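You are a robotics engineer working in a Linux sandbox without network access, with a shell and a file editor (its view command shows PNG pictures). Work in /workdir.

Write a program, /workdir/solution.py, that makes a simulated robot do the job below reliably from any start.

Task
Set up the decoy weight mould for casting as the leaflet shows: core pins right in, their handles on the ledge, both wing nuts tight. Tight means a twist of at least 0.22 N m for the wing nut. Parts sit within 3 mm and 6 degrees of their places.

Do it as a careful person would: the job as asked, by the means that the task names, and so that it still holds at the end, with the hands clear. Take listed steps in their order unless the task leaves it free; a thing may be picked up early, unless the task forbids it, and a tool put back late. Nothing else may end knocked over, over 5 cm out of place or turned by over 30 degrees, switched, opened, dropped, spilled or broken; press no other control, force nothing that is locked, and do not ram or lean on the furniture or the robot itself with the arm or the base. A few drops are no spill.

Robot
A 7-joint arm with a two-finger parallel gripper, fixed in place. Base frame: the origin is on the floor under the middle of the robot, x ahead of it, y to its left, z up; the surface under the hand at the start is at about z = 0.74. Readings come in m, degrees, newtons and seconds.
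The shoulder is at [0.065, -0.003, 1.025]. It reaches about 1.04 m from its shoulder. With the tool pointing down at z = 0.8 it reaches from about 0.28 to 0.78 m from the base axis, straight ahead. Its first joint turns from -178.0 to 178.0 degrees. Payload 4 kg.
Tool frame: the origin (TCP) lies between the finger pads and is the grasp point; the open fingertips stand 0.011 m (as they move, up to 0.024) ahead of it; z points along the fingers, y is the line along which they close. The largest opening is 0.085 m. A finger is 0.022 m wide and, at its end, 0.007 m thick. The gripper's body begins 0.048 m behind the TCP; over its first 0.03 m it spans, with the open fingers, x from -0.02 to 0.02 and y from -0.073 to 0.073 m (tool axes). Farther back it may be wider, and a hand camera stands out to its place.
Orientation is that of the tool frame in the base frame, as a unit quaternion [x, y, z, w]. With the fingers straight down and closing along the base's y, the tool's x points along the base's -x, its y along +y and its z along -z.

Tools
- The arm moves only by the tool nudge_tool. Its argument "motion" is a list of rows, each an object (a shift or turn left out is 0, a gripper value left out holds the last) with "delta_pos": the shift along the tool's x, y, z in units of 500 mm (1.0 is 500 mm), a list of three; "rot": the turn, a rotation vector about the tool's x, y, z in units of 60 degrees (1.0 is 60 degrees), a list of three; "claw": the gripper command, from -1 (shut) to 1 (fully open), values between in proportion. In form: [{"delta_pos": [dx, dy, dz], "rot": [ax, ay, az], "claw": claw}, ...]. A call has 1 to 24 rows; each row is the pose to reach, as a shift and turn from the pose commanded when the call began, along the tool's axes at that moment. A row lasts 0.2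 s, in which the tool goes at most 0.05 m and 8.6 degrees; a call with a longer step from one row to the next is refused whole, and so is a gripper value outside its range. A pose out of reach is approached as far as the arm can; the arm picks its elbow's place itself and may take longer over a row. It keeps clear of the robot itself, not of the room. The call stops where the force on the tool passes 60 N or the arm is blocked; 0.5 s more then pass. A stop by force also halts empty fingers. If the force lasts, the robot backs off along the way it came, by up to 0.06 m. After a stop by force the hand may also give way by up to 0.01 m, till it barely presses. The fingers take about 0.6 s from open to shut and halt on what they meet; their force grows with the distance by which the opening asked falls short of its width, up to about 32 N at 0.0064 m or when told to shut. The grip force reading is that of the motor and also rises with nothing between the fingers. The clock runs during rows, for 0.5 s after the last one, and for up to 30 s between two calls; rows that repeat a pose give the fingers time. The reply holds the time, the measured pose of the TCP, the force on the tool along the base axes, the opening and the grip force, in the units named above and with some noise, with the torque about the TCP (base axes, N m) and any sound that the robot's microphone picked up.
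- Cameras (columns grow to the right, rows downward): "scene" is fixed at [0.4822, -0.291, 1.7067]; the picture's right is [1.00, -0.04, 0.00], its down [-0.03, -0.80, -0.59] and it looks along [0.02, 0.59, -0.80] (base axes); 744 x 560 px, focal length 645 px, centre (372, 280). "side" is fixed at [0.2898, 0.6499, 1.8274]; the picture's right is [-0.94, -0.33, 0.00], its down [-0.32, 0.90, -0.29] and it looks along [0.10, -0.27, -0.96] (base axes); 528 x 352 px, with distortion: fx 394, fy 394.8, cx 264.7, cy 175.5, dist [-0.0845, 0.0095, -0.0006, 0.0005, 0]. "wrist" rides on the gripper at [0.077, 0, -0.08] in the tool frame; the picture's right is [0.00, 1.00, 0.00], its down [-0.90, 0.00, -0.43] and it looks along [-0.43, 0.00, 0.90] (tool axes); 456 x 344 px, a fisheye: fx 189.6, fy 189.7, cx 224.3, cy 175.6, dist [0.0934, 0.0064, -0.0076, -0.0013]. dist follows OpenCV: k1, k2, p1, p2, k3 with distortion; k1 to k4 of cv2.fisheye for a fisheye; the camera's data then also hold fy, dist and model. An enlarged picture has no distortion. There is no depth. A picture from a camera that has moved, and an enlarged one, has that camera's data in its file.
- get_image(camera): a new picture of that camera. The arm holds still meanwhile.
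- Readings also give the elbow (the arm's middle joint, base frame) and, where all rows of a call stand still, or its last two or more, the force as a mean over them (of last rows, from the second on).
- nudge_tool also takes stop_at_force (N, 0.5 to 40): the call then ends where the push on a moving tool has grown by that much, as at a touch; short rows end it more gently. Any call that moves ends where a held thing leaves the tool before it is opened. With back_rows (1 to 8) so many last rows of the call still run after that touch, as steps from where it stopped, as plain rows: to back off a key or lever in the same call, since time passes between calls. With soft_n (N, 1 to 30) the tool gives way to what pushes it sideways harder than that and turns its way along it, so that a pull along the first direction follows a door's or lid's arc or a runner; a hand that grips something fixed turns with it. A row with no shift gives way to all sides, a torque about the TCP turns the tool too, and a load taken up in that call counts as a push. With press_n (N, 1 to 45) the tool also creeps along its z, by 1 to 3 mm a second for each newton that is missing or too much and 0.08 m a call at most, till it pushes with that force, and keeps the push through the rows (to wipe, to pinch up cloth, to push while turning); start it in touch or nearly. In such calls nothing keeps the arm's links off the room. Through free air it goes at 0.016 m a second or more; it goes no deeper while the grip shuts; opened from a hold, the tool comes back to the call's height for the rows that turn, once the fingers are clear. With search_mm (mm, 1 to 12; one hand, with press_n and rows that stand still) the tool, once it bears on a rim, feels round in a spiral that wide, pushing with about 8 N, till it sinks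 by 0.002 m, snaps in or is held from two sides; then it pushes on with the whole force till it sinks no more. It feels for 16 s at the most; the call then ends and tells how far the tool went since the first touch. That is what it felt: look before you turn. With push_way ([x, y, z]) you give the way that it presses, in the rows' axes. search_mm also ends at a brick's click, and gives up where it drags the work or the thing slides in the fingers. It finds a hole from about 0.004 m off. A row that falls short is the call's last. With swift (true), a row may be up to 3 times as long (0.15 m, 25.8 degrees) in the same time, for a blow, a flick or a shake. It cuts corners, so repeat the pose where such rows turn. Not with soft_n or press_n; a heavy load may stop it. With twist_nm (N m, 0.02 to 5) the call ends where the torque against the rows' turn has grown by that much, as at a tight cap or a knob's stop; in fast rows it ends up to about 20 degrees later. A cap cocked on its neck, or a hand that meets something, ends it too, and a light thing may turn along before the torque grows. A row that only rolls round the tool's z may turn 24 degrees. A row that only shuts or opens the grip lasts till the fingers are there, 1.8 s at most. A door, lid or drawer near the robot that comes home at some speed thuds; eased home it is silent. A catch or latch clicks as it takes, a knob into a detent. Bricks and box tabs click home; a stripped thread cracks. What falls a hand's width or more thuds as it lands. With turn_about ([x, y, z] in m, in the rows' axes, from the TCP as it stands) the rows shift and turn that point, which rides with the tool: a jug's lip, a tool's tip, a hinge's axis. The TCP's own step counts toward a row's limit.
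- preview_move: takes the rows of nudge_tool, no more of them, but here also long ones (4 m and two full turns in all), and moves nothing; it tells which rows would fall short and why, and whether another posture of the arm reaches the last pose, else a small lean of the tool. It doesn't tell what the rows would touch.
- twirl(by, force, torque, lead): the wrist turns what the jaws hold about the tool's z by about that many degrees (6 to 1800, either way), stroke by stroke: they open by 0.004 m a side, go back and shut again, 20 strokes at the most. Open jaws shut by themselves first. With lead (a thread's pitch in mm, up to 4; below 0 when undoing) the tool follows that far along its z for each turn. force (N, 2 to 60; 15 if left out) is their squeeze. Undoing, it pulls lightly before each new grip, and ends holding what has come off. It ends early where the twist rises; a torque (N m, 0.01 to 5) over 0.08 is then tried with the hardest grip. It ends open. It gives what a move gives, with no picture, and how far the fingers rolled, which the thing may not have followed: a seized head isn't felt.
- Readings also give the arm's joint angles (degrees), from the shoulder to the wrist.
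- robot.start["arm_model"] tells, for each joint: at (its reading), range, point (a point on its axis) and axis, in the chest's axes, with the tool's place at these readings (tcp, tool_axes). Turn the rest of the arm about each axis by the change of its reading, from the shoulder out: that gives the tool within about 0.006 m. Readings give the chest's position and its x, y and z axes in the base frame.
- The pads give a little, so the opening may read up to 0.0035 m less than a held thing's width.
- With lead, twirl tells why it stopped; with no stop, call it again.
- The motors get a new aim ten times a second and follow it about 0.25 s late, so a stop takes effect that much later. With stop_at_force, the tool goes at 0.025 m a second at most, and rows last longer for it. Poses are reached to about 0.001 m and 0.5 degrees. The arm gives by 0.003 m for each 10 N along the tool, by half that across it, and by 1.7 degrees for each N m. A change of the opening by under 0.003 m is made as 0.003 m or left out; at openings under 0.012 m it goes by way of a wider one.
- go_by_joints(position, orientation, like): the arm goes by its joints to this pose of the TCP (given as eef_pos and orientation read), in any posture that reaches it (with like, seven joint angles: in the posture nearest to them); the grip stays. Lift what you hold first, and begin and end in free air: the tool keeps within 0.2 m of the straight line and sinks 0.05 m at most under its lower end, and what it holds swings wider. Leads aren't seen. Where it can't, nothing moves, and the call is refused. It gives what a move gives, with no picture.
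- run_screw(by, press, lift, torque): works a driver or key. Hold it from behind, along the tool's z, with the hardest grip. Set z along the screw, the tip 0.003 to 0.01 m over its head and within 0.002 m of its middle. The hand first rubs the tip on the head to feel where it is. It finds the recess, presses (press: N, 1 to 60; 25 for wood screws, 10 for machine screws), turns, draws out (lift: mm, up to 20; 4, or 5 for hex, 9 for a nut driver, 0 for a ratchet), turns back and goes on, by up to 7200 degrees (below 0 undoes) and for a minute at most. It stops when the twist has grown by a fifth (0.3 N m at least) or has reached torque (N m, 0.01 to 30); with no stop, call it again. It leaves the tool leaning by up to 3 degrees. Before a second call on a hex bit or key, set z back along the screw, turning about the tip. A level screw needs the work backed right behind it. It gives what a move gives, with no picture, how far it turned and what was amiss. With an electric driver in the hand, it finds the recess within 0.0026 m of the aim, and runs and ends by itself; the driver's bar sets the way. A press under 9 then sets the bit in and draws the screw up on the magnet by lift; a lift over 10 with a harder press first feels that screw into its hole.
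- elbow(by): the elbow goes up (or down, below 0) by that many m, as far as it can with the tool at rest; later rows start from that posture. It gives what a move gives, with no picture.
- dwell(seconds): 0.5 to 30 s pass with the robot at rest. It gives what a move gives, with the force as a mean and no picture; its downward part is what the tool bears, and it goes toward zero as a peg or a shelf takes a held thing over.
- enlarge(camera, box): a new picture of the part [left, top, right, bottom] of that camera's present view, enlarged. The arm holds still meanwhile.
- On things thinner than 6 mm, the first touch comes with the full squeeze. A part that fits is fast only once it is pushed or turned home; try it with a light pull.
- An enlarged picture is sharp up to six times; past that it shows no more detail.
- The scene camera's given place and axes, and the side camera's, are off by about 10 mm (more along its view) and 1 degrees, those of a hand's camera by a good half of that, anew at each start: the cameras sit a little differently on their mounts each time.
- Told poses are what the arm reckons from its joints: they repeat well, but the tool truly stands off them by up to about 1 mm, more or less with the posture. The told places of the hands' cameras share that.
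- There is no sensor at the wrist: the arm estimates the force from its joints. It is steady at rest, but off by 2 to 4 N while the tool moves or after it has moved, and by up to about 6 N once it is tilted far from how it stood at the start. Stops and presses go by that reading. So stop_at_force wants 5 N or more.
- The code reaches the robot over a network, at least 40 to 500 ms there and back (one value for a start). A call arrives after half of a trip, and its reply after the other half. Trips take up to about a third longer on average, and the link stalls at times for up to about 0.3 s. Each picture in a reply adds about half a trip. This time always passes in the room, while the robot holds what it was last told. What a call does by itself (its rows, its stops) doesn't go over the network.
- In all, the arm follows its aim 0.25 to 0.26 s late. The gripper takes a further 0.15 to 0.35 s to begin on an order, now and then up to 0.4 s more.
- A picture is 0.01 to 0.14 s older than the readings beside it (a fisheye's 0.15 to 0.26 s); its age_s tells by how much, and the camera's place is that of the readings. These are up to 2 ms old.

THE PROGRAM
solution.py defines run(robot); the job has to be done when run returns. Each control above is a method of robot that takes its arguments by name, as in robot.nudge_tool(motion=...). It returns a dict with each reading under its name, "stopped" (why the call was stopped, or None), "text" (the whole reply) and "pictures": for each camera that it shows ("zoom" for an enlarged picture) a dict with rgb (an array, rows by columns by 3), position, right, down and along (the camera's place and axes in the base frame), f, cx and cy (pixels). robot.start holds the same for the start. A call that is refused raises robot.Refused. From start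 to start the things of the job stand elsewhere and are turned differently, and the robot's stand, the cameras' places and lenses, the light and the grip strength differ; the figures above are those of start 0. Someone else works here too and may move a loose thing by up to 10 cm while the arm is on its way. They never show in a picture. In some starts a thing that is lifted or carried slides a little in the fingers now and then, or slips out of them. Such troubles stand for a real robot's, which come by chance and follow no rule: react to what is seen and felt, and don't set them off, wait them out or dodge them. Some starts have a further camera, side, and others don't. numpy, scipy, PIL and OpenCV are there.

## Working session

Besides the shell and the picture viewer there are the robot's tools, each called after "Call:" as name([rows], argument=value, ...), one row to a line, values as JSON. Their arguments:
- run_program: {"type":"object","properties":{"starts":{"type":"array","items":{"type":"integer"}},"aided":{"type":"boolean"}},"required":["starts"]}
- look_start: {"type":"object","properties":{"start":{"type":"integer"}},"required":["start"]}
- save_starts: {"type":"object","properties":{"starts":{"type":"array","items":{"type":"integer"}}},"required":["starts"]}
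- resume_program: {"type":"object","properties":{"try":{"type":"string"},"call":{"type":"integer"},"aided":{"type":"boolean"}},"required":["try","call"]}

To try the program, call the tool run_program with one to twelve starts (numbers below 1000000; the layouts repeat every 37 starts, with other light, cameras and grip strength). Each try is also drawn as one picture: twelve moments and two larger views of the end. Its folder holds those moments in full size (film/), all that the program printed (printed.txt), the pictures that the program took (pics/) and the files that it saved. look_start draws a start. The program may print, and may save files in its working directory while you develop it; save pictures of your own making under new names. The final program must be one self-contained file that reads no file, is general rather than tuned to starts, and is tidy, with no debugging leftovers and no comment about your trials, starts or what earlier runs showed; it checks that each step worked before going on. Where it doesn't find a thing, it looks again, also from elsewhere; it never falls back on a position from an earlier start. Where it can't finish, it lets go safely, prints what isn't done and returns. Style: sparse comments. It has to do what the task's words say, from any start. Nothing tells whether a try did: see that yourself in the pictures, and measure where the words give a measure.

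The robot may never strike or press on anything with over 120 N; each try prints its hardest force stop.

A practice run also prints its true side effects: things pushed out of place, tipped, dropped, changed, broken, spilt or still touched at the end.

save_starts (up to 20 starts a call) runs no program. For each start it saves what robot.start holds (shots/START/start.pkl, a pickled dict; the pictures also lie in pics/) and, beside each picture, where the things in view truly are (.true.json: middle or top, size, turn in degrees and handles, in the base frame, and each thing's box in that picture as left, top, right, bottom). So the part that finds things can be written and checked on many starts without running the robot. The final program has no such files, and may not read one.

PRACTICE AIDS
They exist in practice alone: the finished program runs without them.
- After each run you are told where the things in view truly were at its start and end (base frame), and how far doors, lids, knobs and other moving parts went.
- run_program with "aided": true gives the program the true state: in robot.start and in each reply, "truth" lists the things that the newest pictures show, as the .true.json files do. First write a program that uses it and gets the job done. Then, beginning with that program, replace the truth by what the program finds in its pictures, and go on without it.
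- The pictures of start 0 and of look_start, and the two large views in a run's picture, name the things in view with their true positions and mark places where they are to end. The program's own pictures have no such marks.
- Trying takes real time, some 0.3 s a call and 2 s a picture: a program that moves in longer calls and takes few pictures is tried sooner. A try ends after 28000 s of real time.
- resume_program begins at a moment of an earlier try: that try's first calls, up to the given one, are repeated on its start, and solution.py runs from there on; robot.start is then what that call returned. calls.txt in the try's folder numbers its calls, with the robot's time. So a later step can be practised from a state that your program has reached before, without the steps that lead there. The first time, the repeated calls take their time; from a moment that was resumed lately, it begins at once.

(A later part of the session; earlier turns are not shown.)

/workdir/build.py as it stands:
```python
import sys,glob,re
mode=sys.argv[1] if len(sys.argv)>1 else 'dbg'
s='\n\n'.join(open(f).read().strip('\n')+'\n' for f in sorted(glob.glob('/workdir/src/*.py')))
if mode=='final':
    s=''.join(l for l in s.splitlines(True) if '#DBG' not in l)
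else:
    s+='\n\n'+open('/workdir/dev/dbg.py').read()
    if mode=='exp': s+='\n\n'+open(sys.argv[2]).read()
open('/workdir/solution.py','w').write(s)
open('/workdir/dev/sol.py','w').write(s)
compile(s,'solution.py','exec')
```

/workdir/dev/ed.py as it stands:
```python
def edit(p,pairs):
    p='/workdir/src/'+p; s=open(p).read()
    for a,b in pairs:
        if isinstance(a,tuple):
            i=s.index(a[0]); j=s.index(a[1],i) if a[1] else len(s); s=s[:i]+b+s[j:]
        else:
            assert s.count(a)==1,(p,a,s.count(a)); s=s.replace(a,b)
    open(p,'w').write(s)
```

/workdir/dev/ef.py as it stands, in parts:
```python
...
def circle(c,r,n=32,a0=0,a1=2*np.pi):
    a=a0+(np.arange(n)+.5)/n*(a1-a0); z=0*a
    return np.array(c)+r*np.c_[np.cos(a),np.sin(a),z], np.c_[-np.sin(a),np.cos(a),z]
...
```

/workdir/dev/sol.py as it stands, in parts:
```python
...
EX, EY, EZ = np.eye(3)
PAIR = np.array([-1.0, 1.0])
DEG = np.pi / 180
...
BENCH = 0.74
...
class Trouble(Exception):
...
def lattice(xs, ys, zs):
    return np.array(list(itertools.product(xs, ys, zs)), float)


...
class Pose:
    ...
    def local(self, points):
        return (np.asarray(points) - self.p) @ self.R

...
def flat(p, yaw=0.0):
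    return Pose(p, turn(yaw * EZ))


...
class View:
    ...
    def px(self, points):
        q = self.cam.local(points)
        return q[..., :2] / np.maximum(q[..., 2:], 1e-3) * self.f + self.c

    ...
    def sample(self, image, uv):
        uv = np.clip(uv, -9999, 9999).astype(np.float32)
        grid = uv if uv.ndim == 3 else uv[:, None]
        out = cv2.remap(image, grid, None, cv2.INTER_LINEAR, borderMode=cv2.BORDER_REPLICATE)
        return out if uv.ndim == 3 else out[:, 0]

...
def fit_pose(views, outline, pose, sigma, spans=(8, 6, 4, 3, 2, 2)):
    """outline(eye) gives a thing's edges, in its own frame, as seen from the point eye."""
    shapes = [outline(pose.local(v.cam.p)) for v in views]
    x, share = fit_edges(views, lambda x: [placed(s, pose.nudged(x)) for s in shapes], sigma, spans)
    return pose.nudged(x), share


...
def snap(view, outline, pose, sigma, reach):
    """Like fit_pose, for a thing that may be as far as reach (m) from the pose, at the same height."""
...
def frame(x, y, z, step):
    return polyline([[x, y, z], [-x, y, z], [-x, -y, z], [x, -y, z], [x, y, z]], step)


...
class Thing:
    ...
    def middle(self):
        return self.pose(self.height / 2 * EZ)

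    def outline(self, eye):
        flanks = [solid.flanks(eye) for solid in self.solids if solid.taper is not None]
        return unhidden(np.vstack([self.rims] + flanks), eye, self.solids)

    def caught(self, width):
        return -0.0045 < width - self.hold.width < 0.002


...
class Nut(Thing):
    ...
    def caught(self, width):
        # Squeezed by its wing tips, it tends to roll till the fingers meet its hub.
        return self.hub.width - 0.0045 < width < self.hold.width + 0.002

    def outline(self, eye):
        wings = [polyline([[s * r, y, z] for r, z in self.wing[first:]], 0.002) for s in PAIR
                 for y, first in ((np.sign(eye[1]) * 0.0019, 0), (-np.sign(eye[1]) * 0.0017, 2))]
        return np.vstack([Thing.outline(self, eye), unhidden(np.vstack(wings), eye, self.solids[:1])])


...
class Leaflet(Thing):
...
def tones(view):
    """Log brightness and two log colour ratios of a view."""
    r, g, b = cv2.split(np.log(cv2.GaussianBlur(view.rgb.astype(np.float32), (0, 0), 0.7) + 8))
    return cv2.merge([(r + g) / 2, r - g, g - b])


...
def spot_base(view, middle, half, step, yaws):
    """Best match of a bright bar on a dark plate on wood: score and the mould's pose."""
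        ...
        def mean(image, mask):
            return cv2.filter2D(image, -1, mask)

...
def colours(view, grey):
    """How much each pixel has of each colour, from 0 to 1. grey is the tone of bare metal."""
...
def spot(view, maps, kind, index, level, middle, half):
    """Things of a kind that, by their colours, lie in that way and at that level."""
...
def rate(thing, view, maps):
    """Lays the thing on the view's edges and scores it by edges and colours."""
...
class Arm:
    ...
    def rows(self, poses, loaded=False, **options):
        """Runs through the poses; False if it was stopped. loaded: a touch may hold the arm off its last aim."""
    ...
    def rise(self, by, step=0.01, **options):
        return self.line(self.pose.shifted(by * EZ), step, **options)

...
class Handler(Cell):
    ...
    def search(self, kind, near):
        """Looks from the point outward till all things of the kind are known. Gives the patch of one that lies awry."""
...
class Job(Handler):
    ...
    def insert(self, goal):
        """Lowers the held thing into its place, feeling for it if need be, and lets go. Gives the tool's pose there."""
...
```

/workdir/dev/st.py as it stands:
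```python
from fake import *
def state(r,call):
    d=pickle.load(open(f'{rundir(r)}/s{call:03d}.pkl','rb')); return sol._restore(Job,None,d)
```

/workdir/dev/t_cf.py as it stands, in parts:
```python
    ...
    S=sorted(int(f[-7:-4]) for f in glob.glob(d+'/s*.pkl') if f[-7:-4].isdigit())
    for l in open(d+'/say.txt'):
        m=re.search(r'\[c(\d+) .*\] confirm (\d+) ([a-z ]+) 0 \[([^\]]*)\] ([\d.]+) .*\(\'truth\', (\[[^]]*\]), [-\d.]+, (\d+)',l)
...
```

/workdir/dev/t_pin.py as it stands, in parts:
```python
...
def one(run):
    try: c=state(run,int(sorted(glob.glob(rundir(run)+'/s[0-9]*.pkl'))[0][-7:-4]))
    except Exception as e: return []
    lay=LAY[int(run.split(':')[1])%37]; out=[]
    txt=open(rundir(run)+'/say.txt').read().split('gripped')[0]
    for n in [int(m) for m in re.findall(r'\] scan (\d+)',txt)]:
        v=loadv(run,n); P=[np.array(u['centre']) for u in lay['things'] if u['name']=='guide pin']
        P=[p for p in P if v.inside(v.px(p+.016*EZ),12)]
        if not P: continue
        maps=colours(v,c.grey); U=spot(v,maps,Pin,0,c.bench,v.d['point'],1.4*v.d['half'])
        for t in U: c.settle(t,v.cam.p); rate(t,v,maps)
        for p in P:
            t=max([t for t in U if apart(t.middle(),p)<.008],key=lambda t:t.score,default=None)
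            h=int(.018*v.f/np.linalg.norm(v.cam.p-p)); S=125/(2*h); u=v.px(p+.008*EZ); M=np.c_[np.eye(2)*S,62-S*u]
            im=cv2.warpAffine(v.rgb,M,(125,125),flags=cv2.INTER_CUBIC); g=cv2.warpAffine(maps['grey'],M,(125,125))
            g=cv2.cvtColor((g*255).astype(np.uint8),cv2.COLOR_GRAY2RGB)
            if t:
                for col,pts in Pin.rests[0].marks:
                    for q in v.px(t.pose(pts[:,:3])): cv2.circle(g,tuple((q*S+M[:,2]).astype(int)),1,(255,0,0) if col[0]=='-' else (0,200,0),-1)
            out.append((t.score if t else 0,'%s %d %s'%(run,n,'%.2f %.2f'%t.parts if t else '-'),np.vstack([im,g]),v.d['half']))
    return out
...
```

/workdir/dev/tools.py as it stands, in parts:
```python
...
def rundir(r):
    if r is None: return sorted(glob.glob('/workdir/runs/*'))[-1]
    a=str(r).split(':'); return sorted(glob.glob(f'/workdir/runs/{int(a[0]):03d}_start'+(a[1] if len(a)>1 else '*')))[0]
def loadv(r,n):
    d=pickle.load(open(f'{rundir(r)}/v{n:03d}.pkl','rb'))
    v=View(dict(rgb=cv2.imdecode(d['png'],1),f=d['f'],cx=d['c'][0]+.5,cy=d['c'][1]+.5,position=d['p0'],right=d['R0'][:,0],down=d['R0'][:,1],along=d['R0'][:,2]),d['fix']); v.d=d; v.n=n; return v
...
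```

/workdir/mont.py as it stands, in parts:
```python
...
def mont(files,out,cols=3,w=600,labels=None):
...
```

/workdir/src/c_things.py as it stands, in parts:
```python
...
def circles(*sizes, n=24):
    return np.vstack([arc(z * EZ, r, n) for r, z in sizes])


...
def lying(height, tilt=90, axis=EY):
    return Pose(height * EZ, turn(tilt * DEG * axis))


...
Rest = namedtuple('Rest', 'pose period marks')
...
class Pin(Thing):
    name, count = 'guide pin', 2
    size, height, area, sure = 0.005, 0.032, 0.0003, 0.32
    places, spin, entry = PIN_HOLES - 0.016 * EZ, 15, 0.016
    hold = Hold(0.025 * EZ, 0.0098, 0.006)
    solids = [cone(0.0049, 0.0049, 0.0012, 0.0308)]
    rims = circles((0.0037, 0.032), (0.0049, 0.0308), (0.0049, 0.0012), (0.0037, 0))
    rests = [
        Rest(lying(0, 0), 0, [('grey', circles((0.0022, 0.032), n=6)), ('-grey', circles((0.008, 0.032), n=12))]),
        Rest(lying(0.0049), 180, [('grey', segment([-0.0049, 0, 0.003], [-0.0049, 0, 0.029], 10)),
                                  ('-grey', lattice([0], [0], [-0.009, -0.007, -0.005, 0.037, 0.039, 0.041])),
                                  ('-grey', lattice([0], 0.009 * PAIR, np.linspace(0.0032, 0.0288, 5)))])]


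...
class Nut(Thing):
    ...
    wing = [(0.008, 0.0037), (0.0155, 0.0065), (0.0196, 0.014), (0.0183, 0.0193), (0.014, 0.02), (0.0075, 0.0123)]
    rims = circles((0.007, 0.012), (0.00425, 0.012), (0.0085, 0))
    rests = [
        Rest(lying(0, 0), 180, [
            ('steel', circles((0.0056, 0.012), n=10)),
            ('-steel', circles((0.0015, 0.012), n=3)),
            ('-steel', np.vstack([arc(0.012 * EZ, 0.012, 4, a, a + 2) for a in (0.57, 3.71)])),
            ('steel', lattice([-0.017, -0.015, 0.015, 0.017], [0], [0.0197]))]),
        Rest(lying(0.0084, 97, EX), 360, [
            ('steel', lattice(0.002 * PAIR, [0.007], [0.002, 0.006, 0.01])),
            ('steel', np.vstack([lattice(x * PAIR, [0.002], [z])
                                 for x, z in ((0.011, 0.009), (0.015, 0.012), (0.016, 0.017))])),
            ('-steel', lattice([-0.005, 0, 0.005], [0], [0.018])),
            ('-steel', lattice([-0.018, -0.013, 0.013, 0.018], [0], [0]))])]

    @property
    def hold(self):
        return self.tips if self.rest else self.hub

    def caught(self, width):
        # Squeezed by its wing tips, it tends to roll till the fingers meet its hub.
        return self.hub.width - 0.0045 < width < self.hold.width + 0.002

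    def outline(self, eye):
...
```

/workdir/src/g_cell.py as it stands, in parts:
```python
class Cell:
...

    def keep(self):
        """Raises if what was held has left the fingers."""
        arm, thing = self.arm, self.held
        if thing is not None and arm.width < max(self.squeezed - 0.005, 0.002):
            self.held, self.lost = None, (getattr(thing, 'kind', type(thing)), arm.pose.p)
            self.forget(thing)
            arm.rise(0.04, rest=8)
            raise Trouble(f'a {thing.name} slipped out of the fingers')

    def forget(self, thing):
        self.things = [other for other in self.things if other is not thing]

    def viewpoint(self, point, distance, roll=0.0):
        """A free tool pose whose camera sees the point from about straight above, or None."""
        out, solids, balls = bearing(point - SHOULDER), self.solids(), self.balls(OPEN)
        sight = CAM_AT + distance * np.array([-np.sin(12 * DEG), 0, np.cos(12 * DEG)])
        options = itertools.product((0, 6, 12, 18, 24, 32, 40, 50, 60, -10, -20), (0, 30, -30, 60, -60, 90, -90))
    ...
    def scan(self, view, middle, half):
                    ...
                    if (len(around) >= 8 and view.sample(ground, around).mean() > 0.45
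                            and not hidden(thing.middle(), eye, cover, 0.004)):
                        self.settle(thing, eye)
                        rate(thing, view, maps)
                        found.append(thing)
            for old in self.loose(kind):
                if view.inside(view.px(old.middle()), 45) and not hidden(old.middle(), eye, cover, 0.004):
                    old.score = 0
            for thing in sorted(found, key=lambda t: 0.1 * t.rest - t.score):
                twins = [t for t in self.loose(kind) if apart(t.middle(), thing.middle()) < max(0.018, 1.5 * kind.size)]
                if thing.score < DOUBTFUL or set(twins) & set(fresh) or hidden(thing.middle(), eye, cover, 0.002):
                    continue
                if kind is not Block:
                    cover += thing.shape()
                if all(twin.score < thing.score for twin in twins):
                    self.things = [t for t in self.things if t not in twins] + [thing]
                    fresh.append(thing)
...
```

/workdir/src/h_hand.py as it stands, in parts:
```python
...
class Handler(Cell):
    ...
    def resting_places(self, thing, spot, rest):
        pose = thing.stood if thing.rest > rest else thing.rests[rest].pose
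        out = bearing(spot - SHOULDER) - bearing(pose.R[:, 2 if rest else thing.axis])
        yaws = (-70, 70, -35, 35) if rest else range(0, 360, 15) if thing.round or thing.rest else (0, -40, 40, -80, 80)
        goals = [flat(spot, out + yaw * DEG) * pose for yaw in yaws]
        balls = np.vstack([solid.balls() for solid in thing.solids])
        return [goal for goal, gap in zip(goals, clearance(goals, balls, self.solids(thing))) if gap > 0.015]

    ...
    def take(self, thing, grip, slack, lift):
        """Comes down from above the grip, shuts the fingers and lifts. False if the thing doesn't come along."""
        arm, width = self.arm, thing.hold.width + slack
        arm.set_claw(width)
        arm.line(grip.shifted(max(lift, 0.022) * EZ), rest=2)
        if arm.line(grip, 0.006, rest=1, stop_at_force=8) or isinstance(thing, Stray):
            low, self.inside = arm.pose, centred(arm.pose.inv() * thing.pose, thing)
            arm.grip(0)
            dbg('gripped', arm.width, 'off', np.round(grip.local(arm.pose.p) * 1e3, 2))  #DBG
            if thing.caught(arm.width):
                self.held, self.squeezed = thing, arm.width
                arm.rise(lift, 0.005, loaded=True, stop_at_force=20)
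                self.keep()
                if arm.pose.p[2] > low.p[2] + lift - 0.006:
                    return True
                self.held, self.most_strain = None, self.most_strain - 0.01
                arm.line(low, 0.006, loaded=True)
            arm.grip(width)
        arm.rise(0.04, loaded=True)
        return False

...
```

```bash
cd /workdir && cat src/d_spot.py; cat dev/tools.py | head -40; cat dev/dbg.py | head -70 | cut -c1-170
```

```text
def tones(view):
    """Log brightness and two log colour ratios of a view."""
    r, g, b = cv2.split(np.log(cv2.GaussianBlur(view.rgb.astype(np.float32), (0, 0), 0.7) + 8))
    return cv2.merge([(r + g) / 2, r - g, g - b])


def rectangle(size, step, yaw, x0, x1, y0, y1):
    x, y = np.meshgrid(*[(np.arange(size) - size // 2) * step] * 2)
    u, v = x * np.cos(yaw) + y * np.sin(yaw), y * np.cos(yaw) - x * np.sin(yaw)
    inner = np.minimum(np.minimum(u - x0, x1 - u), np.minimum(v - y0, y1 - v))
    return np.clip(inner / step + 0.5, 0, 1).astype(np.float32)


def spot_base(view, middle, half, step, yaws):
    """Best match of a bright bar on a dark plate on wood: score and the mould's pose."""
    plan = Plan(view, middle, half, step)
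    tone = plan.of(tones(view))
    light, warm = tone[..., 0], tone[..., 1] + tone[..., 2]
    size, best = 2 * int(0.17 / step) + 1, (-np.inf, None)
    for yaw in yaws:
        bar = rectangle(size, step, yaw, -0.105, 0.105, -0.026, 0.026)
        plate = rectangle(size, step, yaw, -0.13, 0.13, -0.072, 0.041)
        around = rectangle(size, step, yaw, -0.145, 0.145, -0.087, 0.056)
        bar, plate, around = (m / m.sum() for m in (bar, plate - bar, around - plate))

        def mean(image, mask):
            return cv2.filter2D(image, -1, mask)

        score = np.minimum(mean(light, bar - plate), mean(light, around - plate) + 0.2)
        score = np.minimum(score, np.minimum(mean(warm, around - plate), mean(warm, around - bar))) + 0.3 * score
        score[mean(plan.seen.astype(np.float32), plate) < 0.8] = -9
        _, top, _, (column, row) = cv2.minMaxLoc(score)
        if top > best[0]:
            best = top, flat(plan.point(column, row), yaw)
    return best


def pads_outline(width):
    tip, edges = fingertip(width), []
    for s in (-1, 1):
        y0, y1, z0, z1 = s * (width / 2 + 0.0015), s * (width / 2 + 0.00657), tip - 0.03755, tip - 0.0035
        edges += [segment([0.011, y, z0 + 0.001], [0.011, y, z1 - 0.001], 16) for y in (y0, y1)]
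        edges += [segment([0.011, y0, z], [0.011, y1, z], 8)[1:-1] for z in (z0, z1)]
    return np.vstack(edges)


def spot_leaflet(view, mould):
    """The pose of the middle of the leaflet's foot, from its white margin."""
    tone = tones(view)
    white = cv2.GaussianBlur(np.clip(tone[..., 0] - tone[..., 1] - np.abs(tone[..., 2]), 4, 6), (0, 0), 1)

    def rim(inset):
        low, high = inset / 0.297 * Leaflet.slant, 0.7 * Leaflet.slant
        x = (Leaflet.half - inset) * EX
        return np.vstack([segment(low - x, low + x, 16), segment(low - x, high - x, 7), segment(low + x, high + x, 7)])

    x, y = np.meshgrid(np.arange(-0.3, 0.3, 0.008), np.arange(0.06, 0.42, 0.006))
    feet = mould(np.c_[x.ravel(), y.ravel(), np.full(x.size, -FACE)])
    best = -np.inf, None
    for yaw in bearing(mould.R[:, 0]) + np.arange(-45, 46, 2) * DEG:
        inner, outer = (view.sample(white, view.px(feet[:, None] + flat([0, 0, 0], yaw)(rim(d)[:, :3])))
                        for d in (0.008, -0.008))
        score = np.minimum(inner - outer, 0.8).mean(1)
        if score.max() > best[0]:
            best = score.max(), flat(feet[score.argmax()], yaw)
    pose, _ = fit_pose([view], lambda eye: rim(0), best[1], [0.01, 0.01, 0, 0, 0, 0.03], (5, 4, 3, 2))
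    return best[0], pose


def colours(view, grey):
    """How much each pixel has of each colour, from 0 to 1. grey is the tone of bare metal."""
    light, red, yellow = cv2.split(tones(view) - grey)
    wood = (np.abs(red - 0.27) < 0.08) & (np.abs(yellow - 0.44) < 0.1)
    light -= np.percentile(light[wood], 40) if wood.sum() > 100 else np.median(light)

    def over(value, limit, width):
        return np.clip((value - limit) / width + 0.5, 0, 1)

    tint = np.abs(red) + np.abs(yellow)
    maps = {'grey': over(-tint, -0.22, 0.2) * over(light, -1.3, 0.3),
            'steel': over(-tint, -0.42, 0.25) * over(light, -0.7, 0.3),
            'red': over(red, 0.62, 0.2) * over(0.55 * red - yellow, 0, 0.2),
            'copper': over(red, 0.43, 0.12) * over(yellow - 0.5 * red, 0, 0.2),
            'brass': over(yellow + 0.6 * np.clip(light, -1, 0.5) - red, 0.45, 0.14) * over(-red, -0.4, 0.1),
            'pale': over(0.3 * light - red, -0.18, 0.08) * over(yellow, 0.22, 0.1) * over(-yellow, -0.55, 0.1),
            'wood': (over(-np.abs(red - 0.26), -0.14, 0.05) * over(-np.abs(yellow - 0.5), -0.22, 0.05)
                     * over(light, -0.9, 0.2))}
    return {**maps, **{'-' + name: 1 - image for name, image in maps.items()}}


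def changed(view, before, level):
    """The pixels that differ from an earlier view, taken from about the same place, of things near that level."""
    pixels = np.moveaxis(np.indices(view.rgb.shape[:2])[::-1], 0, -1)
    now, then = tones(view)[..., 0], before.sample(tones(before)[..., 0], before.px(view.hit(pixels, level)))
    then += np.median(now - then)
    around = np.ones((3, 3), np.uint8)
    return (now > cv2.dilate(then, around) + 0.18) | (now < cv2.erode(then, around) - 0.18)


def marked(view, maps, marks, pose, shifts, least=0.45):
    """The shifts of the pose at which the marks have their colours, and how well they do."""
    worst, total = np.ones(len(shifts)), np.zeros(len(shifts))
    for colour, points in marks:
        if not len(shifts):
            break
        uv = view.px(shifts[:, None] + pose(points[:, :3]))
        seen = view.inside(uv)
        share = (view.sample(maps[colour], uv) * seen).sum(1) / np.maximum(seen.sum(1), 0.6 * len(points))
        good = share >= least
        shifts, worst, total = shifts[good], np.minimum(worst, share)[good], (total + share)[good]
    return shifts, (worst + total / len(marks)) / 2


def spot(view, maps, kind, index, level, middle, half):
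    """Things of a kind that, by their colours, lie in that way and at that level."""
    rest, period, marks = kind.rests[index]
    x, y = np.meshgrid(*[np.arange(-half, half, 0.003 if kind.size > 0.05 else 0.0012)] * 2)
    grid = np.c_[x.ravel() + middle[0], y.ravel() + middle[1], np.full(x.size, level)]
    colour, points = marks[0]
    centre = rest(points[:, :3].mean(0))
    blur = int(np.clip(1.4 * kind.size * view.f / np.linalg.norm(view.cam.p - middle), 6, 40))
    near = cv2.blur(maps[colour], (blur, blur))
    uv = view.px(grid + centre[2] * EZ)
    seen = view.inside(uv, 4)
    column, row = uv[seen].astype(int).T
    places = grid[seen][near[row, column] > 0.15]
    found = []
    for yaw in np.arange(0, max(period, 1), 3 if kind in (Top, Block, Core) else 12) * DEG:
        pose = flat([0, 0, 0], yaw) * rest.shifted(-centre * [1, 1, 0])
        shifts, scores = marked(view, maps, marks, pose, places[::len(places) // 6000 + 1])
        found += [(score, *shift, yaw) for shift, score in zip(shifts, scores)]
    found, things = np.array(found).reshape(-1, 5), []
    while len(found) and len(things) < 10:
        best = found[found[:, 0].argmax()]
        close = np.hypot(*(found[:, 1:3] - best[1:3]).T) < max(1.3 * kind.size, 0.017)
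        ties = found[close & (found[:, 0] > best[0] - 0.02)]
        turns = wrap(ties[:, 4] - best[4], max(period, 1) * DEG)
        pose = flat(ties[:, 1:4].mean(0), best[4] + turns[np.abs(turns) < 0.5].mean())
        things.append(kind(pose * rest.shifted(-centre * [1, 1, 0]), index, best[0]))
        found = found[~close]
    return things


def hidden(point, eye, solids, margin):
    ray = point + np.linspace(0, 1, 80)[:, None] * (eye - point)
    return any(solid.distance(ray).min() < margin for solid in solids)


def overlay(thing, view, image):
    """Lays the thing's silhouette on the patch of its colour. Gives that pose and how alike they are."""
    middle, best = thing.middle(), (0.0, thing.pose)
    centre, scale = view.px(middle), view.f / np.linalg.norm(view.cam.p - middle)
    half, span = int(0.026 * scale), int(0.011 * scale)

    def crop(array, half):
        return cv2.warpAffine(np.float32(array), np.c_[np.eye(2), half - centre], (2 * half + 1,) * 2)

    image = cv2.GaussianBlur(crop(image, half + span), (0, 0), 0.0005 * scale) + 1e-3
    for yaw in np.arange(0, thing.rests[thing.rest].period, 6) * DEG:
        pose = flat(middle, yaw) * thing.pose.shifted(-middle)
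        # The flanks of steel mirror the bench.
        shape, around = (crop(view.covered([solid.at(pose) for solid in thing.solids], margin), half)
                         for margin in (-0.001 * (thing.colour == 'steel'), 0.004))
        alike = cv2.matchTemplate(image, shape, cv2.TM_CCORR_NORMED, mask=around)
        _, score, _, shift = cv2.minMaxLoc(np.nan_to_num(alike, posinf=0))
        if score > best[0]:
            best = score, pose.shifted(view.hit(centre + shift - span, middle[2]) - middle)
    return best[1], best[0]


def rate(thing, view, maps):
    """Lays the thing on the view's edges and scores it by edges and colours."""
    _, period, marks = thing.rests[thing.rest]
    sigma = [0.002, 0.002, 0, 0, 0, 0.06 if period else 0]
    pose, alike = overlay(thing, view, maps[thing.colour]) if thing.round and thing.rest else (thing.pose, 0)
    if isinstance(thing, Pin) and thing.rest:
        # Its streaks of light drown its edges.
        fits = [(pose, max(5 * (alike - 0.82), 0))]
    else:
        fits = [snap(view, thing.outline, pose, sigma, 0.003), fit_pose([view], thing.outline, pose, sigma, (3, 2, 2))]
    scores = [marked(view, maps, marks, pose, np.zeros((1, 3)), 0)[1][0] + share for pose, share in fits]
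    thing.score, (thing.pose, thing.share) = max(scores), fits[np.argmax(scores)]
    thing.parts = thing.score - thing.share, thing.share  #DBG
import sys,glob,pickle; sys.path[:0]=['/workdir/dev','/workdir']
from sol import *
import sol, mont
sol._STATE['quiet']=True
def rundir(r):
    if r is None: return sorted(glob.glob('/workdir/runs/*'))[-1]
    a=str(r).split(':'); return sorted(glob.glob(f'/workdir/runs/{int(a[0]):03d}_start'+(a[1] if len(a)>1 else '*')))[0]
def loadv(r,n):
    d=pickle.load(open(f'{rundir(r)}/v{n:03d}.pkl','rb'))
    v=View(dict(rgb=cv2.imdecode(d['png'],1),f=d['f'],cx=d['c'][0]+.5,cy=d['c'][1]+.5,position=d['p0'],right=d['R0'][:,0],down=d['R0'][:,1],along=d['R0'][:,2]),d['fix']); v.d=d; v.n=n; return v
def nviews(r): return len(glob.glob(rundir(r)+'/v*.pkl'))
def dots(v,P,im=None,col=(0,255,0)):
    im=v.rgb.copy() if im is None else im
    for u in v.px(np.array(P)[:,:3]):
        if np.abs(u).max()<3000: cv2.circle(im,tuple(np.round(u*8).astype(int)),7,col,-1,cv2.LINE_AA,3)
    return im
def plane(v,O,A,B,ar,br,res=.0001,step=.005):
    a=np.arange(*ar,res); b=np.arange(*br,res)[::-1]
    P=O+a[None,:,None]*A+b[:,None,None]*B; uv=v.px(P).astype(np.float32)
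    im=cv2.remap(v.rgb,uv[...,0],uv[...,1],cv2.INTER_CUBIC); im=(255*(im/255.)**.7).astype(np.uint8)
    for t in np.arange(np.ceil(ar[0]/step),ar[1]/step):
        x=int(round((t*step-ar[0])/res)); im[::4,min(x,im.shape[1]-1)]=(0,255,255); cv2.putText(im,'%g'%round(t*step*1e3),(x+1,10),0,.35,(0,255,0))
    for t in np.arange(np.ceil(br[0]/step),br[1]/step):
        y=len(b)-1-int(round((t*step-br[0])/res)); im[y,::4]=(0,255,255); cv2.putText(im,'%g'%round(t*step*1e3),(0,y-1),0,.35,(0,255,0))
    return im
if __name__=='__main__':
    r=sys.argv[1]; ids=[]
    for a in sys.argv[3:]:
        ids+=list(range(int(a.split('-')[0]),int(a.split('-')[-1])+1))
    cols=int(sys.argv[2]); mont.mont([loadv(r,i).rgb for i in ids],'/workdir/m1.png',cols,min(456,1600//cols),labels=[str(i) for i in ids])
import pickle as _pk, time as _time
_T0 = _time.time()
_STATE = dict(n=0, calls=0, t=0, quiet=False)
def dbg(*a):
    if _STATE['quiet']: return
    f = lambda x: np.array2string(np.round(x, 4), separator=',', max_line_width=999).replace(' ', '') if isinstance(x, np.ndarray) else ('%.4g' % x if isinstance(x, float
    print('[c%d t%.0f r%.0f]' % (_STATE['calls'], _STATE['t'], _time.time() - _T0), *map(f, a), file=open('say.txt', 'a'))
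def dbg_view(v, tag='', **k):
    _STATE['n'] += 1
    v.n = _STATE['n']
    ok, jpg = cv2.imencode('.png', v.rgb)
    _pk.dump(dict(png=jpg, f=v.f, c=v.c, p0=v.p0, R0=v.R0, fix=v.fix, tag=tag, calls=_STATE['calls'], **k), open('v%03d.pkl' % v.n, 'wb'))
def _err(cell, t):
    T = [u for u in (cell.arm.robot.start.get('truth') or []) if u['name'] == t.name]
    m = t.pose([0, .0275, .008]) if isinstance(t, Core) else t.middle()
    if not T: return np.round(m, 3).tolist()
    return np.round(min((m - u['centre'] for u in T), key=np.linalg.norm) * 1e3, 1).tolist()
def _truth(cell, t):
    """True pose of the nearest same-named thing, relative to the believed one."""
    T = [u for u in (cell.arm.last.get('truth') or []) if u['name'] == t.name]
    m = t.pose([0, .0275, .008]) if isinstance(t, Core) else t.middle()
    if not T: return ''
    u = min(T, key=lambda u: np.linalg.norm(m - u['centre']))
    return 'truth', np.round((u['centre'] - m) * 1e3, 1).tolist(), u['yaw'], u['tilt']
def dbg_mark(v, edges):
    _pk.dump(edges, open('e%03d.pkl' % v.n, 'wb'))
def _pack(o):
    if isinstance(o, Pose): return ('Pose', o.p, o.R)
    if isinstance(o, Stray): return None
    if isinstance(o, Thing): return ('Thing', id(o), type(o).__name__, {k: _pack(v) for k, v in o.__dict__.items()})
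    if isinstance(o, type): return ('Kind', o.__name__)
    if isinstance(o, tuple): return ('Tuple', tuple(_pack(x) for x in o))
    if isinstance(o, list): return [_pack(x) for x in o]
    if isinstance(o, dict): return {_pack(k): _pack(v) for k, v in o.items()}
    if isinstance(o, View): return ('View', cv2.imencode('.png', o.rgb)[1], o.f, o.c, o.p0, o.R0, o.fix)
    if isinstance(o, np.random.Generator): return None
    return o
def _unpack(o, memo):
    if isinstance(o, tuple) and len(o) and isinstance(o[0], str) and o[0] == 'View':
        return View(dict(rgb=cv2.imdecode(o[1], 1), f=o[2], cx=o[3][0] + .5, cy=o[3][1] + .5, position=o[4], right=o[5][:, 0], down=o[5][:, 1], along=o[5][:, 2]), o[6])
    if isinstance(o, tuple) and len(o) and isinstance(o[0], str) and o[0] == 'Pose': return Pose(o[1], o[2])
    if isinstance(o, tuple) and len(o) and isinstance(o[0], str) and o[0] == 'Thing':
        if o[1] not in memo:
            t = memo[o[1]] = object.__new__(globals()[o[2]]); t.__dict__.update({k: _unpack(v, memo) for k, v in o[3].items()})
        return memo[o[1]]
    if isinstance(o, tuple) and len(o) and isinstance(o[0], str) and o[0] == 'Kind': return globals()[o[1]]
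    if isinstance(o, tuple) and len(o) and isinstance(o[0], str) and o[0] == 'Tuple': return tuple(_unpack(x, memo) for x in o[1])
    if isinstance(o, list): return [_unpack(x, memo) for x in o]
    if isinstance(o, dict): return {_unpack(k, memo): _unpack(v, memo) for k, v in o.items()}
    return o
def dbg_state(c):
    a = c.arm
    lens = {k: v for k, v in a.lens.items() if k != 'rgb'}
    d = dict(cell=_pack({k: v for k, v in c.__dict__.items() if k != 'arm'}), shape=a.lens['rgb'].shape, n=_STATE['n'], calls=_STATE['calls'],
             arm=_pack(dict({k: v for k, v in a.__dict__.items() if k not in ('robot', 'reply', 'last', 'lens')}, lens=lens, offsets=a.offsets[-9:],
                            reply={k: v for k, v in a.reply.items() if k not in ('pictures', 'truth')})))
    _pk.dump(d, open('s%03d.pkl' % _STATE['calls'], 'wb'))
def _restore(cls, robot, d):
    c = object.__new__(cls); memo = {}
    c.lost = c.before = None; c.most_strain = STRAIN; c.setbacks = 0
    c.__dict__.update(_unpack(d['cell'], memo)); c.dice = np.random.default_rng(0)
    if 'hold' in c.__dict__: c.inside = c.__dict__.pop('hold')
    a = c.arm = object.__new__(Arm); a.__dict__.update(_unpack(d['arm'], memo)); a.robot = robot
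    a.lens['rgb'] = np.zeros(d['shape'], np.uint8); a.last = {}
    _STATE['n'] = d['n']; _STATE['calls'] = d['calls']
    return c
def _tick():
    _STATE['calls'] += 1; _STATE['own'] = _STATE.get('own', 0) + 1
    if _STATE['own'] > _STATE.get('budget', 800): raise SystemError('debug budget used up')
```

```bash
cd /workdir/dev && cat > t_lying.py <<'E'
from st import *
import re
def cases(kindname, runs):
    for r in runs:
        for l in open(rundir(r)+'/say.txt'):
            m=re.search(r'\] scan (\d+) ',l)
            if m and "('%s', 1,"%kindname in l: yield r,int(m.group(1))
def grey_of(r):
    fs=sorted(glob.glob(rundir(r)+'/v0*.pkl'))
    best=None
    v=loadv(r,4); sc,pose=spot_base(v,v.d['point'],.16,.002,np.arange(0,360,5)*DEG)
    face=pose(frame(0.1,0.021,0,0.01)[:,:3]); return np.median(v.sample(tones(v),v.px(face)),0)
if __name__=='__main__':
    kind={'nut':Nut,'pin':Pin}[sys.argv[1]]; ims=[]; labels=[]; G={}
    for r,n in cases(kind.name,sys.argv[2:]):
        v=loadv(r,n)
        if v.d['half']>.1: continue
        if r not in G: G[r]=grey_of(r)
        maps=colours(v,G[r]); p=v.d['point']
        T=spot(v,maps,kind,1,BENCH,p,.03)
        for t in T: rate(t,v,maps)
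        if not T: print(r,n,'none'); continue
        t=max(T,key=lambda t:t.score)
        sh=[float(v.sample(maps[c],v.px(t.pose(P[:,:3]))).mean().round(2)) for c,P in kind.rests[1].marks]
        print(r,n,np.round(t.parts,2),sh)
        c=v.px(t.middle()); s=int(.032*v.f/np.linalg.norm(v.cam.p-t.middle())); Z=220/(2*s)
        M=np.c_[np.eye(2)*Z,110-c*Z]; im=cv2.warpAffine(v.rgb,M,(220,220),flags=cv2.INTER_CUBIC); raw=im.copy()
        for col,P in kind.rests[1].marks:
            for u in v.px(t.pose(P[:,:3]))*Z+M[:,2]: cv2.circle(im,tuple(np.round(u).astype(int)),2,(255,0,0) if col[0]=='-' else (0,255,0),-1)
        for u in v.px(t.pose(t.outline(t.pose.local(v.cam.p))[:,:3]))*Z+M[:,2]: cv2.circle(im,tuple(np.round(u).astype(int)),1,(0,120,255),-1)
        st=np.repeat((255*cv2.warpAffine(maps['steel'],M,(220,220)))[...,None],3,2).astype(np.uint8)
        ims.append(np.hstack([raw,im,st])); labels.append(f'{r} {n}')
    mont.mont(ims[::max(1,len(ims)//10)][:10],'/workdir/m1.png',2,660,labels=labels[::max(1,len(ims)//10)][:10])
E
python3 t_lying.py nut 32:227 32:232 31:272 2>&1 | tail -32
```

```text
32:227 97 [1.   0.35] [1.0, 1.0, 1.0, 1.0]
32:227 99 [1.   0.35] [1.0, 1.0, 1.0, 1.0]
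32:232 29 [0.81 0.33] [0.699999988079071, 1.0, 1.0, 1.0]
32:232 31 [1.   0.42] [1.0, 1.0, 1.0, 1.0]
32:232 36 [0.88 0.31] [0.800000011920929, 1.0, 1.0, 1.0]
32:232 38 [0.82 0.32] [0.699999988079071, 1.0, 1.0, 1.0]
32:232 40 [0.95 0.2 ] [1.0, 0.9200000166893005, 1.0, 1.0]
32:232 42 [1.   0.37] [1.0, 1.0, 1.0, 1.0]
32:232 50 [0.81 0.34] [0.699999988079071, 1.0, 1.0, 1.0]
32:232 52 [1.   0.34] [1.0, 1.0, 1.0, 1.0]
32:232 54 [1.   0.29] [1.0, 1.0, 1.0, 1.0]
32:232 56 [1.   0.32] [1.0, 1.0, 1.0, 1.0]
32:232 61 [1.  0.3] [1.0, 1.0, 1.0, 1.0]
32:232 65 [1.   0.31] [1.0, 1.0, 1.0, 1.0]
32:232 67 [1.   0.35] [1.0, 1.0, 1.0, 1.0]
32:232 69 [1.   0.31] [1.0, 1.0, 1.0, 1.0]
32:232 78 [1.   0.29] [1.0, 1.0, 1.0, 1.0]
32:232 80 [1.   0.43] [1.0, 1.0, 1.0, 1.0]
32:232 85 [1.   0.36] [1.0, 1.0, 1.0, 1.0]
32:232 87 [1.   0.32] [1.0, 1.0, 1.0, 1.0]
31:272 75 [1.   0.39] [1.0, 1.0, 1.0, 1.0]
31:272 77 [1.   0.55] [1.0, 1.0, 1.0, 1.0]
31:272 79 [0.66 0.11] [0.8299999833106995, 0.5, 0.9900000095367432, 1.0]
31:272 81 [1.   0.37] [1.0, 1.0, 1.0, 1.0]
31:272 83 [1.   0.32] [1.0, 1.0, 1.0, 1.0]
31:272 85 [1.  0.4] [1.0, 1.0, 1.0, 1.0]
31:272 87 [1.   0.47] [1.0, 1.0, 1.0, 1.0]
31:272 89 [1.  0.5] [1.0, 1.0, 1.0, 1.0]
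31:272 91 [1.   0.43] [1.0, 1.0, 1.0, 1.0]
31:272 93 [1.   0.43] [1.0, 1.0, 1.0, 1.0]
31:272 97 none
31:272 99 [1.   0.43] [1.0, 1.0, 1.0, 1.0]
```

View /workdir/m1.png

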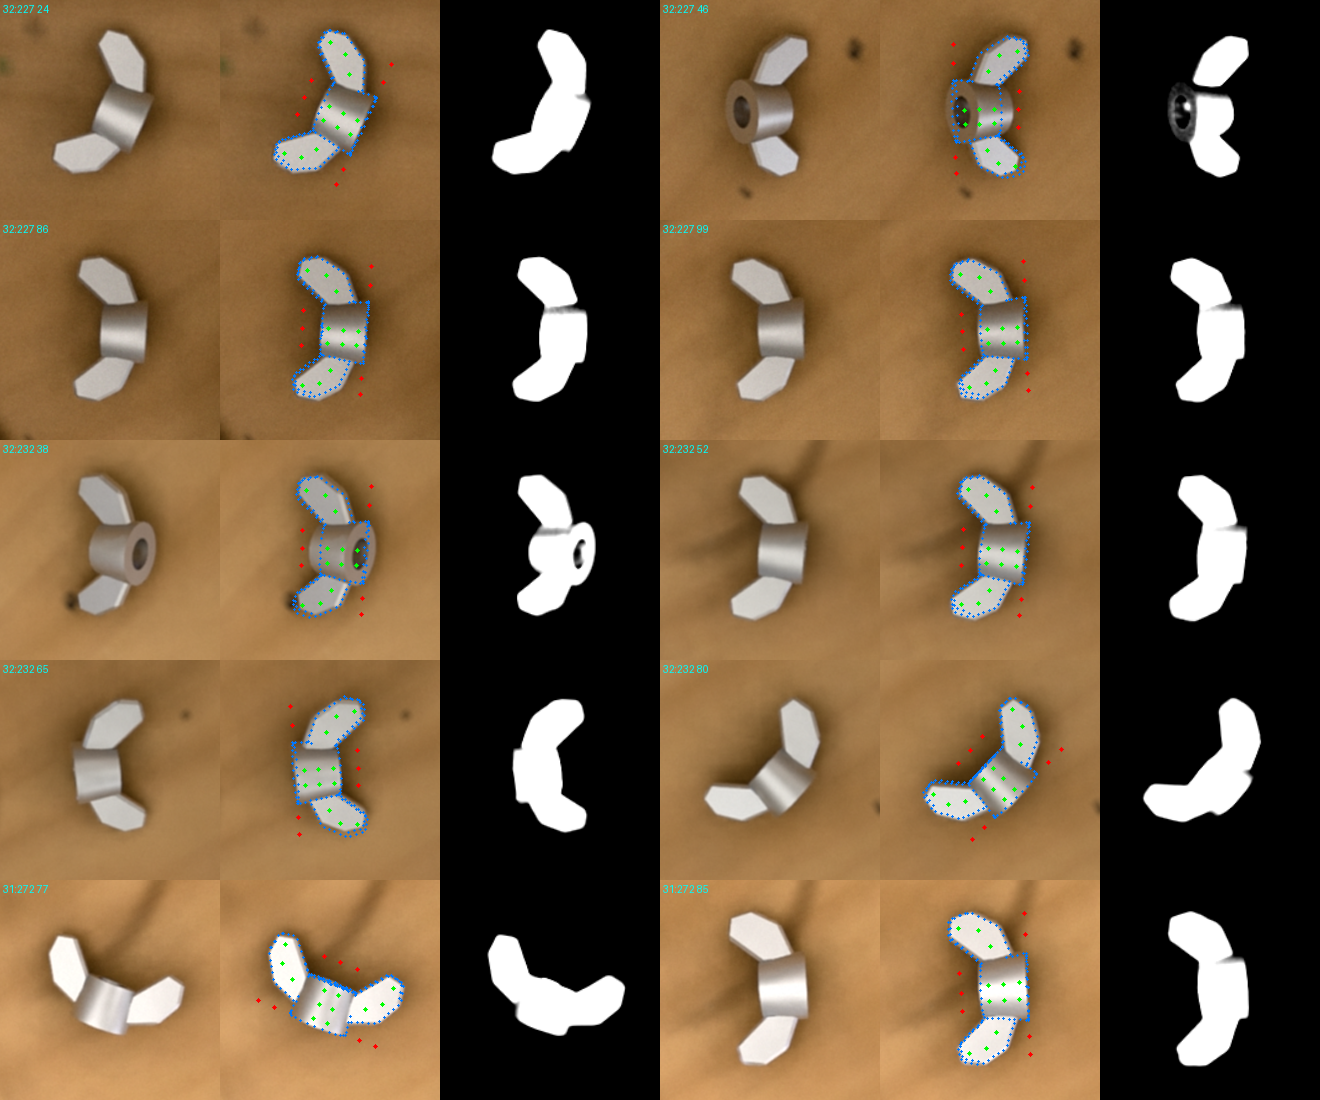

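```bash
cd /workdir && for f in runs/0[23]*/say.txt; do grep -B3 "slipped out" $f | grep -E "rows|slipped" | sed -E 's/.* w ([0-9.e-]+) q \[[^]]*\] ?(.{0,45}).*/w \1 \2|/; s/.*TROUBLE a (.*) slipped.*/\1\n/' | tr -d '\n' | sed 's/$/\n/' ; done | grep -v '^$' | cut -c1-330 | head -40
```

```text
w 0.0217  |w 0  |w 0  |guide pinw 0.0217  |w 0  |w 0  |guide pinw 0.0279  |w 0  |w 0  |core pinw 0.0279  |w 0  |w 0  |core pinw 0.0279  |w 0  |w 0  |core pinw 0.0639  |w 0  |w 0  |mould topw 0.0341  |w 0  |w 0  |brass collarw 0.0341  |w 0  |w 0  |brass collarw 0.0279  |w 0  |w 0  |wing nutw 0.0279  |w 0  |w 0  |wing nutw 0.0183 
w 0.0224  |w 0  |w 0  |guide pinw 0 stopped in row 21: the held thing left the to|w 0  |guide pin
w 0.0217  |w 0  |w 0  |guide pinw 0.0217  |w 0  |w 0  |guide pinw 0.0639  |w 0  |w 0  |mould top
w 0.0224  |w 0  |w 0  |guide pinw 0.0224  |w 0  |w 0  |guide pinw 0.0636  |w 0  |w 0  |mould topw 0 stopped in row 4: the held thing left the too|w 0  |brass collarw 0.038  |w 0  |w 0  |pouring cupw 0.0384  |w 0  |w 0  |pouring cupw 0 stopped in row 9: the held thing left the too|w 0  |pouring cup
w 0 stopped in row 24: the held thing left the to|w 0  |guide pinw 0 stopped in row 13: the held thing left the to|w 0  |pouring cup
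w 0 stopped in row 24: the held thing left the to|w 0  |pouring cup
w 0 stopped in row 16: the held thing left the to|w 0  |guide pinw 0 stopped in row 10: the held thing left the to|w 0  |pouring cup
w 0 stopped in row 24: the held thing left the to|w 0  |brass collarw 0 stopped in row 14: the held thing left the to|w 0  |pouring cup
w 0 stopped in row 19: the held thing left the to|w 0  |wing nut
w 0.0101  |w 0 stopped in row 5: the held thing left the too|w 0  |guide pinw 0.016  |w 0 stopped in row 11: the held thing left the to|w 0  |core pinw 0 stopped in row 11: the held thing left the to|w 0  |wing nut
w 0 stopped in row 5: the held thing left the too|w 0  |brass collarw 0.0165  |w 0 stopped in row 11: the held thing left the to|w 0  |wing nutw 0 stopped in row 10: the held thing left the to|w 0  |pouring cupw 0 stopped in row 10: the held thing left the to|w 0  |pouring cup
w 0 stopped in row 23: the held thing left the to|w 0  |wing nutw 0.0161  |w 0 stopped in row 9: the held thing left the too|w 0  |wing nut
w 0 stopped in row 6: the held thing left the too|w 0  |wing nutw 0 stopped in row 6: the held thing left the too|w 0  |wing nut
w 0 stopped in row 9: the held thing left the too|w 0  |brass collar
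w 0.0416 stopped in row 24: the held thing left the to|w 0  |mould topw 0 stopped in row 11: the held thing left the to|w 0  |wing nut
w 0.0163  |w 0.0163  |wing nut
w 0.0163  |w 0.0163  |wing nutw 0.0163  |w 0.0163  |wing nutw 0.012 stopped in row 5: the held thing left the too|w 0  |wing nutw 0 stopped in row 7: the held thing left the too|w 0  |wing nutw 0.0096 stopped in row 3: the held thing left the too|w 0.0096  |wing nut
```

```bash
cd /workdir && python3 - <<'E'
import sys; sys.path.insert(0,'dev')
from ed import edit
edit('c_things.py',[
(("        Rest(lying(0.0084, 97, EX), 360, [","    @property"),'''        Rest(lying(0.0084, 97, EX), 360, flank), Rest(lying(0.0123, 122, EX), 360, flank)]

'''),
("    rests = [\n        Rest(lying(0, 0), 180, [\n            ('steel', circles((0.0056, 0.012), n=10)),",
"""    flank = [('steel', lattice(0.002 * PAIR, [0.007], [0.003, 0.0065, 0.01])),
             ('steel', np.vstack([lattice(x * PAIR, [0.002], [z])
                                  for x, z in ((0.011, 0.009), (0.015, 0.012), (0.016, 0.017))])),
             ('-steel', lattice([-0.005, 0, 0.005], [0.002], [0.019])),
             ('-steel', lattice([-0.018, -0.013, 0.013, 0.018], [0], [-0.001]))]
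    rests = [\n        Rest(lying(0, 0), 180, [\n            ('steel', circles((0.0056, 0.012), n=10)),"""),
])
E
python3 build.py; cd dev; cat > t_lying2.py <<'E'
from t_lying import *
G={}
for r,n in cases('wing nut',sys.argv[1:]):
    v=loadv(r,n)
    if v.d['half']>.1: continue
    if r not in G: G[r]=grey_of(r)
    maps=colours(v,G[r]); p=v.d['point']; out=[]
    for k in (0,1,2):
        T=spot(v,maps,Nut,k,BENCH,p,.03)
        for t in T: rate(t,v,maps)
        if not T: out.append('-'); continue
        t=max(T,key=lambda t:t.score); s='%.2f+%.2f'%t.parts
        if k==1:
            sh=[]
            for a in (-16,-8,8,16):
                u=Nut(t.pose*flat([0,0,0],a*DEG),1); rate(u,v,maps); sh.append(u.share)
            s+=' roll '+' '.join('%.2f'%x for x in sh)
        out.append(s)
    print(r,n,' | '.join(out))
E
python3 t_lying2.py 32:227 32:232 31:272 2>&1 | tail -52
```

```text
32:227 24 0.57+0.09 | 1.00+0.39 roll 0.28 0.35 0.53 0.46 | 1.00+0.30
32:227 38 0.63+0.13 | 0.90+0.36 roll 0.25 0.29 0.37 0.26 | 1.00+0.55
32:227 40 0.75+0.18 | 0.90+0.36 roll 0.42 0.40 0.33 0.26 | 1.00+0.47
32:227 42 0.74+0.10 | 0.87+0.29 roll 0.31 0.32 0.35 0.23 | 1.00+0.45
32:227 46 0.72+0.09 | 0.90+0.32 roll 0.35 0.39 0.36 0.28 | 1.00+0.49
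32:227 73 0.56+0.05 | 1.00+0.46 roll 0.38 0.44 0.54 0.58 | 1.00+0.23
32:227 77 0.66+0.07 | 0.79+0.45 roll 0.29 0.32 0.49 0.57 | 1.00+0.18
32:227 84 0.64+0.08 | 1.00+0.34 roll 0.32 0.35 0.45 0.43 | 1.00+0.25
32:227 86 0.62+0.05 | 1.00+0.37 roll 0.30 0.37 0.44 0.42 | 1.00+0.23
32:227 88 0.55+0.09 | 1.00+0.35 roll 0.32 0.39 0.44 0.48 | 1.00+0.24
32:227 90 0.66+0.15 | 1.00+0.42 roll 0.44 0.36 0.27 0.30 | 1.00+0.20
32:227 97 0.65+0.07 | 1.00+0.35 roll 0.30 0.29 0.44 0.43 | 1.00+0.27
32:227 99 0.60+0.10 | 1.00+0.37 roll 0.25 0.36 0.48 0.39 | 1.00+0.27
32:232 29 0.62+0.07 | 0.85+0.40 roll 0.24 0.38 0.37 0.39 | 1.00+0.55
32:232 31 0.56+0.09 | 1.00+0.42 roll 0.41 0.43 0.45 0.42 | 1.00+0.17
32:232 36 0.31+0.16 | 1.00+0.31 roll 0.23 0.33 0.27 0.31 | 1.00+0.46
32:232 38 0.54+0.10 | 0.97+0.35 roll 0.29 0.35 0.40 0.40 | 1.00+0.50
32:232 40 0.53+0.14 | 0.99+0.19 roll 0.17 0.23 0.22 0.22 | 1.00+0.50
32:232 42 0.60+0.08 | 1.00+0.41 roll 0.39 0.35 0.37 0.36 | 1.00+0.14
32:232 50 0.60+0.10 | 0.97+0.38 roll 0.30 0.34 0.40 0.36 | 1.00+0.47
32:232 52 0.64+0.05 | 1.00+0.31 roll 0.25 0.24 0.43 0.47 | 1.00+0.23
32:232 54 0.60+0.12 | 1.00+0.35 roll 0.32 0.27 0.40 0.46 | 1.00+0.23
32:232 56 0.64+0.08 | 1.00+0.30 roll 0.34 0.26 0.38 0.42 | 1.00+0.24
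32:232 61 0.59+0.10 | 0.99+0.33 roll 0.29 0.31 0.29 0.23 | 1.00+0.46
32:232 65 0.58+0.06 | 1.00+0.33 roll 0.31 0.37 0.39 0.39 | 1.00+0.17
32:232 67 0.64+0.08 | 1.00+0.39 roll 0.32 0.35 0.43 0.40 | 1.00+0.18
32:232 69 0.64+0.05 | 1.00+0.32 roll 0.34 0.30 0.38 0.40 | 1.00+0.17
32:232 78 0.62+0.08 | 1.00+0.30 roll 0.51 0.36 0.31 0.34 | 1.00+0.26
32:232 80 0.56+0.10 | 1.00+0.41 roll 0.41 0.44 0.50 0.44 | 1.00+0.32
32:232 85 0.65+0.06 | 1.00+0.32 roll 0.34 0.42 0.34 0.42 | 1.00+0.17
32:232 87 0.68+0.11 | 1.00+0.37 roll 0.36 0.35 0.39 0.38 | 1.00+0.11
31:272 75 0.65+0.04 | 1.00+0.43 roll 0.47 0.52 0.46 0.37 | 1.00+0.23
31:272 77 0.57+0.05 | 1.00+0.52 roll 0.49 0.56 0.53 0.42 | 1.00+0.19
31:272 79 0.59+0.15 | 0.63+0.15 roll 0.16 0.15 0.17 0.19 | 0.58+0.14
31:272 81 0.61+0.09 | 1.00+0.31 roll 0.37 0.45 0.39 0.47 | 1.00+0.28
31:272 83 0.61+0.06 | 1.00+0.36 roll 0.21 0.22 0.48 0.45 | 1.00+0.21
31:272 85 0.62+0.08 | 1.00+0.45 roll 0.36 0.44 0.54 0.46 | 1.00+0.20
31:272 87 0.61+0.07 | 1.00+0.46 roll 0.37 0.46 0.59 0.50 | 1.00+0.27
31:272 89 0.59+0.12 | 1.00+0.52 roll 0.37 0.36 0.51 0.47 | 1.00+0.22
31:272 91 0.49+0.06 | 1.00+0.38 roll 0.33 0.38 0.41 0.41 | 0.99+0.21
31:272 93 0.58+0.06 | 1.00+0.38 roll 0.33 0.38 0.47 0.44 | 1.00+0.13
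31:272 97 - | - | -
31:272 99 0.46+0.06 | 1.00+0.37 roll 0.48 0.40 0.38 0.45 | 1.00+0.23
```

```bash
cd /workdir && diff -rq src /tmp/src_bak7; python3 - <<'E'
import sys; sys.path.insert(0,'dev')
from ed import edit
edit('d_spot.py',[
(("        fits = [snap(view, thing.outline, pose, sigma, 0.003)","    scores = [marked"),'''        fits = [snap(view, thing.outline, pose, sigma, 0.003), fit_pose([view], thing.outline, pose, sigma, (3, 2, 2))]
    if isinstance(thing, Nut) and thing.rest == 1:
        # On its side it rocks till one wing meets the bench.
        fits += [snap(view, thing.outline, pose * flat([0, 0, 0], rock), sigma, 0.003) for rock in 12 * DEG * PAIR]
'''),
])
edit('g_cell.py',[
("key=lambda t: 0.1 * t.rest - t.score","key=lambda t: 0.1 * bool(t.rest) - t.score"),
(("    def keep(","    def forget("),'''    def keep(self):
        """Raises if what was held has left the fingers, or has turned in them."""
        arm, thing = self.arm, self.held
        if thing is None or arm.width > max(self.squeezed - 0.005, 0.002):
            return
        arm.rows([arm.pose] * 3)
        self.squeezed = arm.width
        if arm.width < 0.002:
            self.held, self.lost = None, (getattr(thing, 'kind', type(thing)), arm.pose.p)
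            self.forget(thing)
            arm.rise(0.04, rest=5)
            raise Trouble(f'a {thing.name} slipped out of the fingers')
        if not thing.caught(arm.width):
            raise Trouble(f'a {thing.name} turned in the fingers')

'''),
])
edit('h_hand.py',[
("pose = thing.stood if thing.rest > rest else thing.rests[rest].pose","pose = thing.stood if thing.rest and not rest else thing.rests[rest].pose"),
("self.held, self.most_strain = None, self.most_strain - 0.01","self.held, self.most_strain = None, self.most_strain - 0.01 * isinstance(thing, Top)"),
])
E
python3 build.py; cd dev; sed -i "s/        if k==1:/        if 0:/" t_lying2.py; python3 t_lying2.py 32:227 32:232 31:272 2>&1 | awk '{print $1,$2,$5,$7}' | paste - - - | column -t
```

```text
Files src/c_things.py and /tmp/src_bak7/c_things.py differ
Files src/e_arm.py and /tmp/src_bak7/e_arm.py differ
Files src/g_cell.py and /tmp/src_bak7/g_cell.py differ
Files src/h_hand.py and /tmp/src_bak7/h_hand.py differ
Files src/i_job.py and /tmp/src_bak7/i_job.py differbash: column: command not found
```

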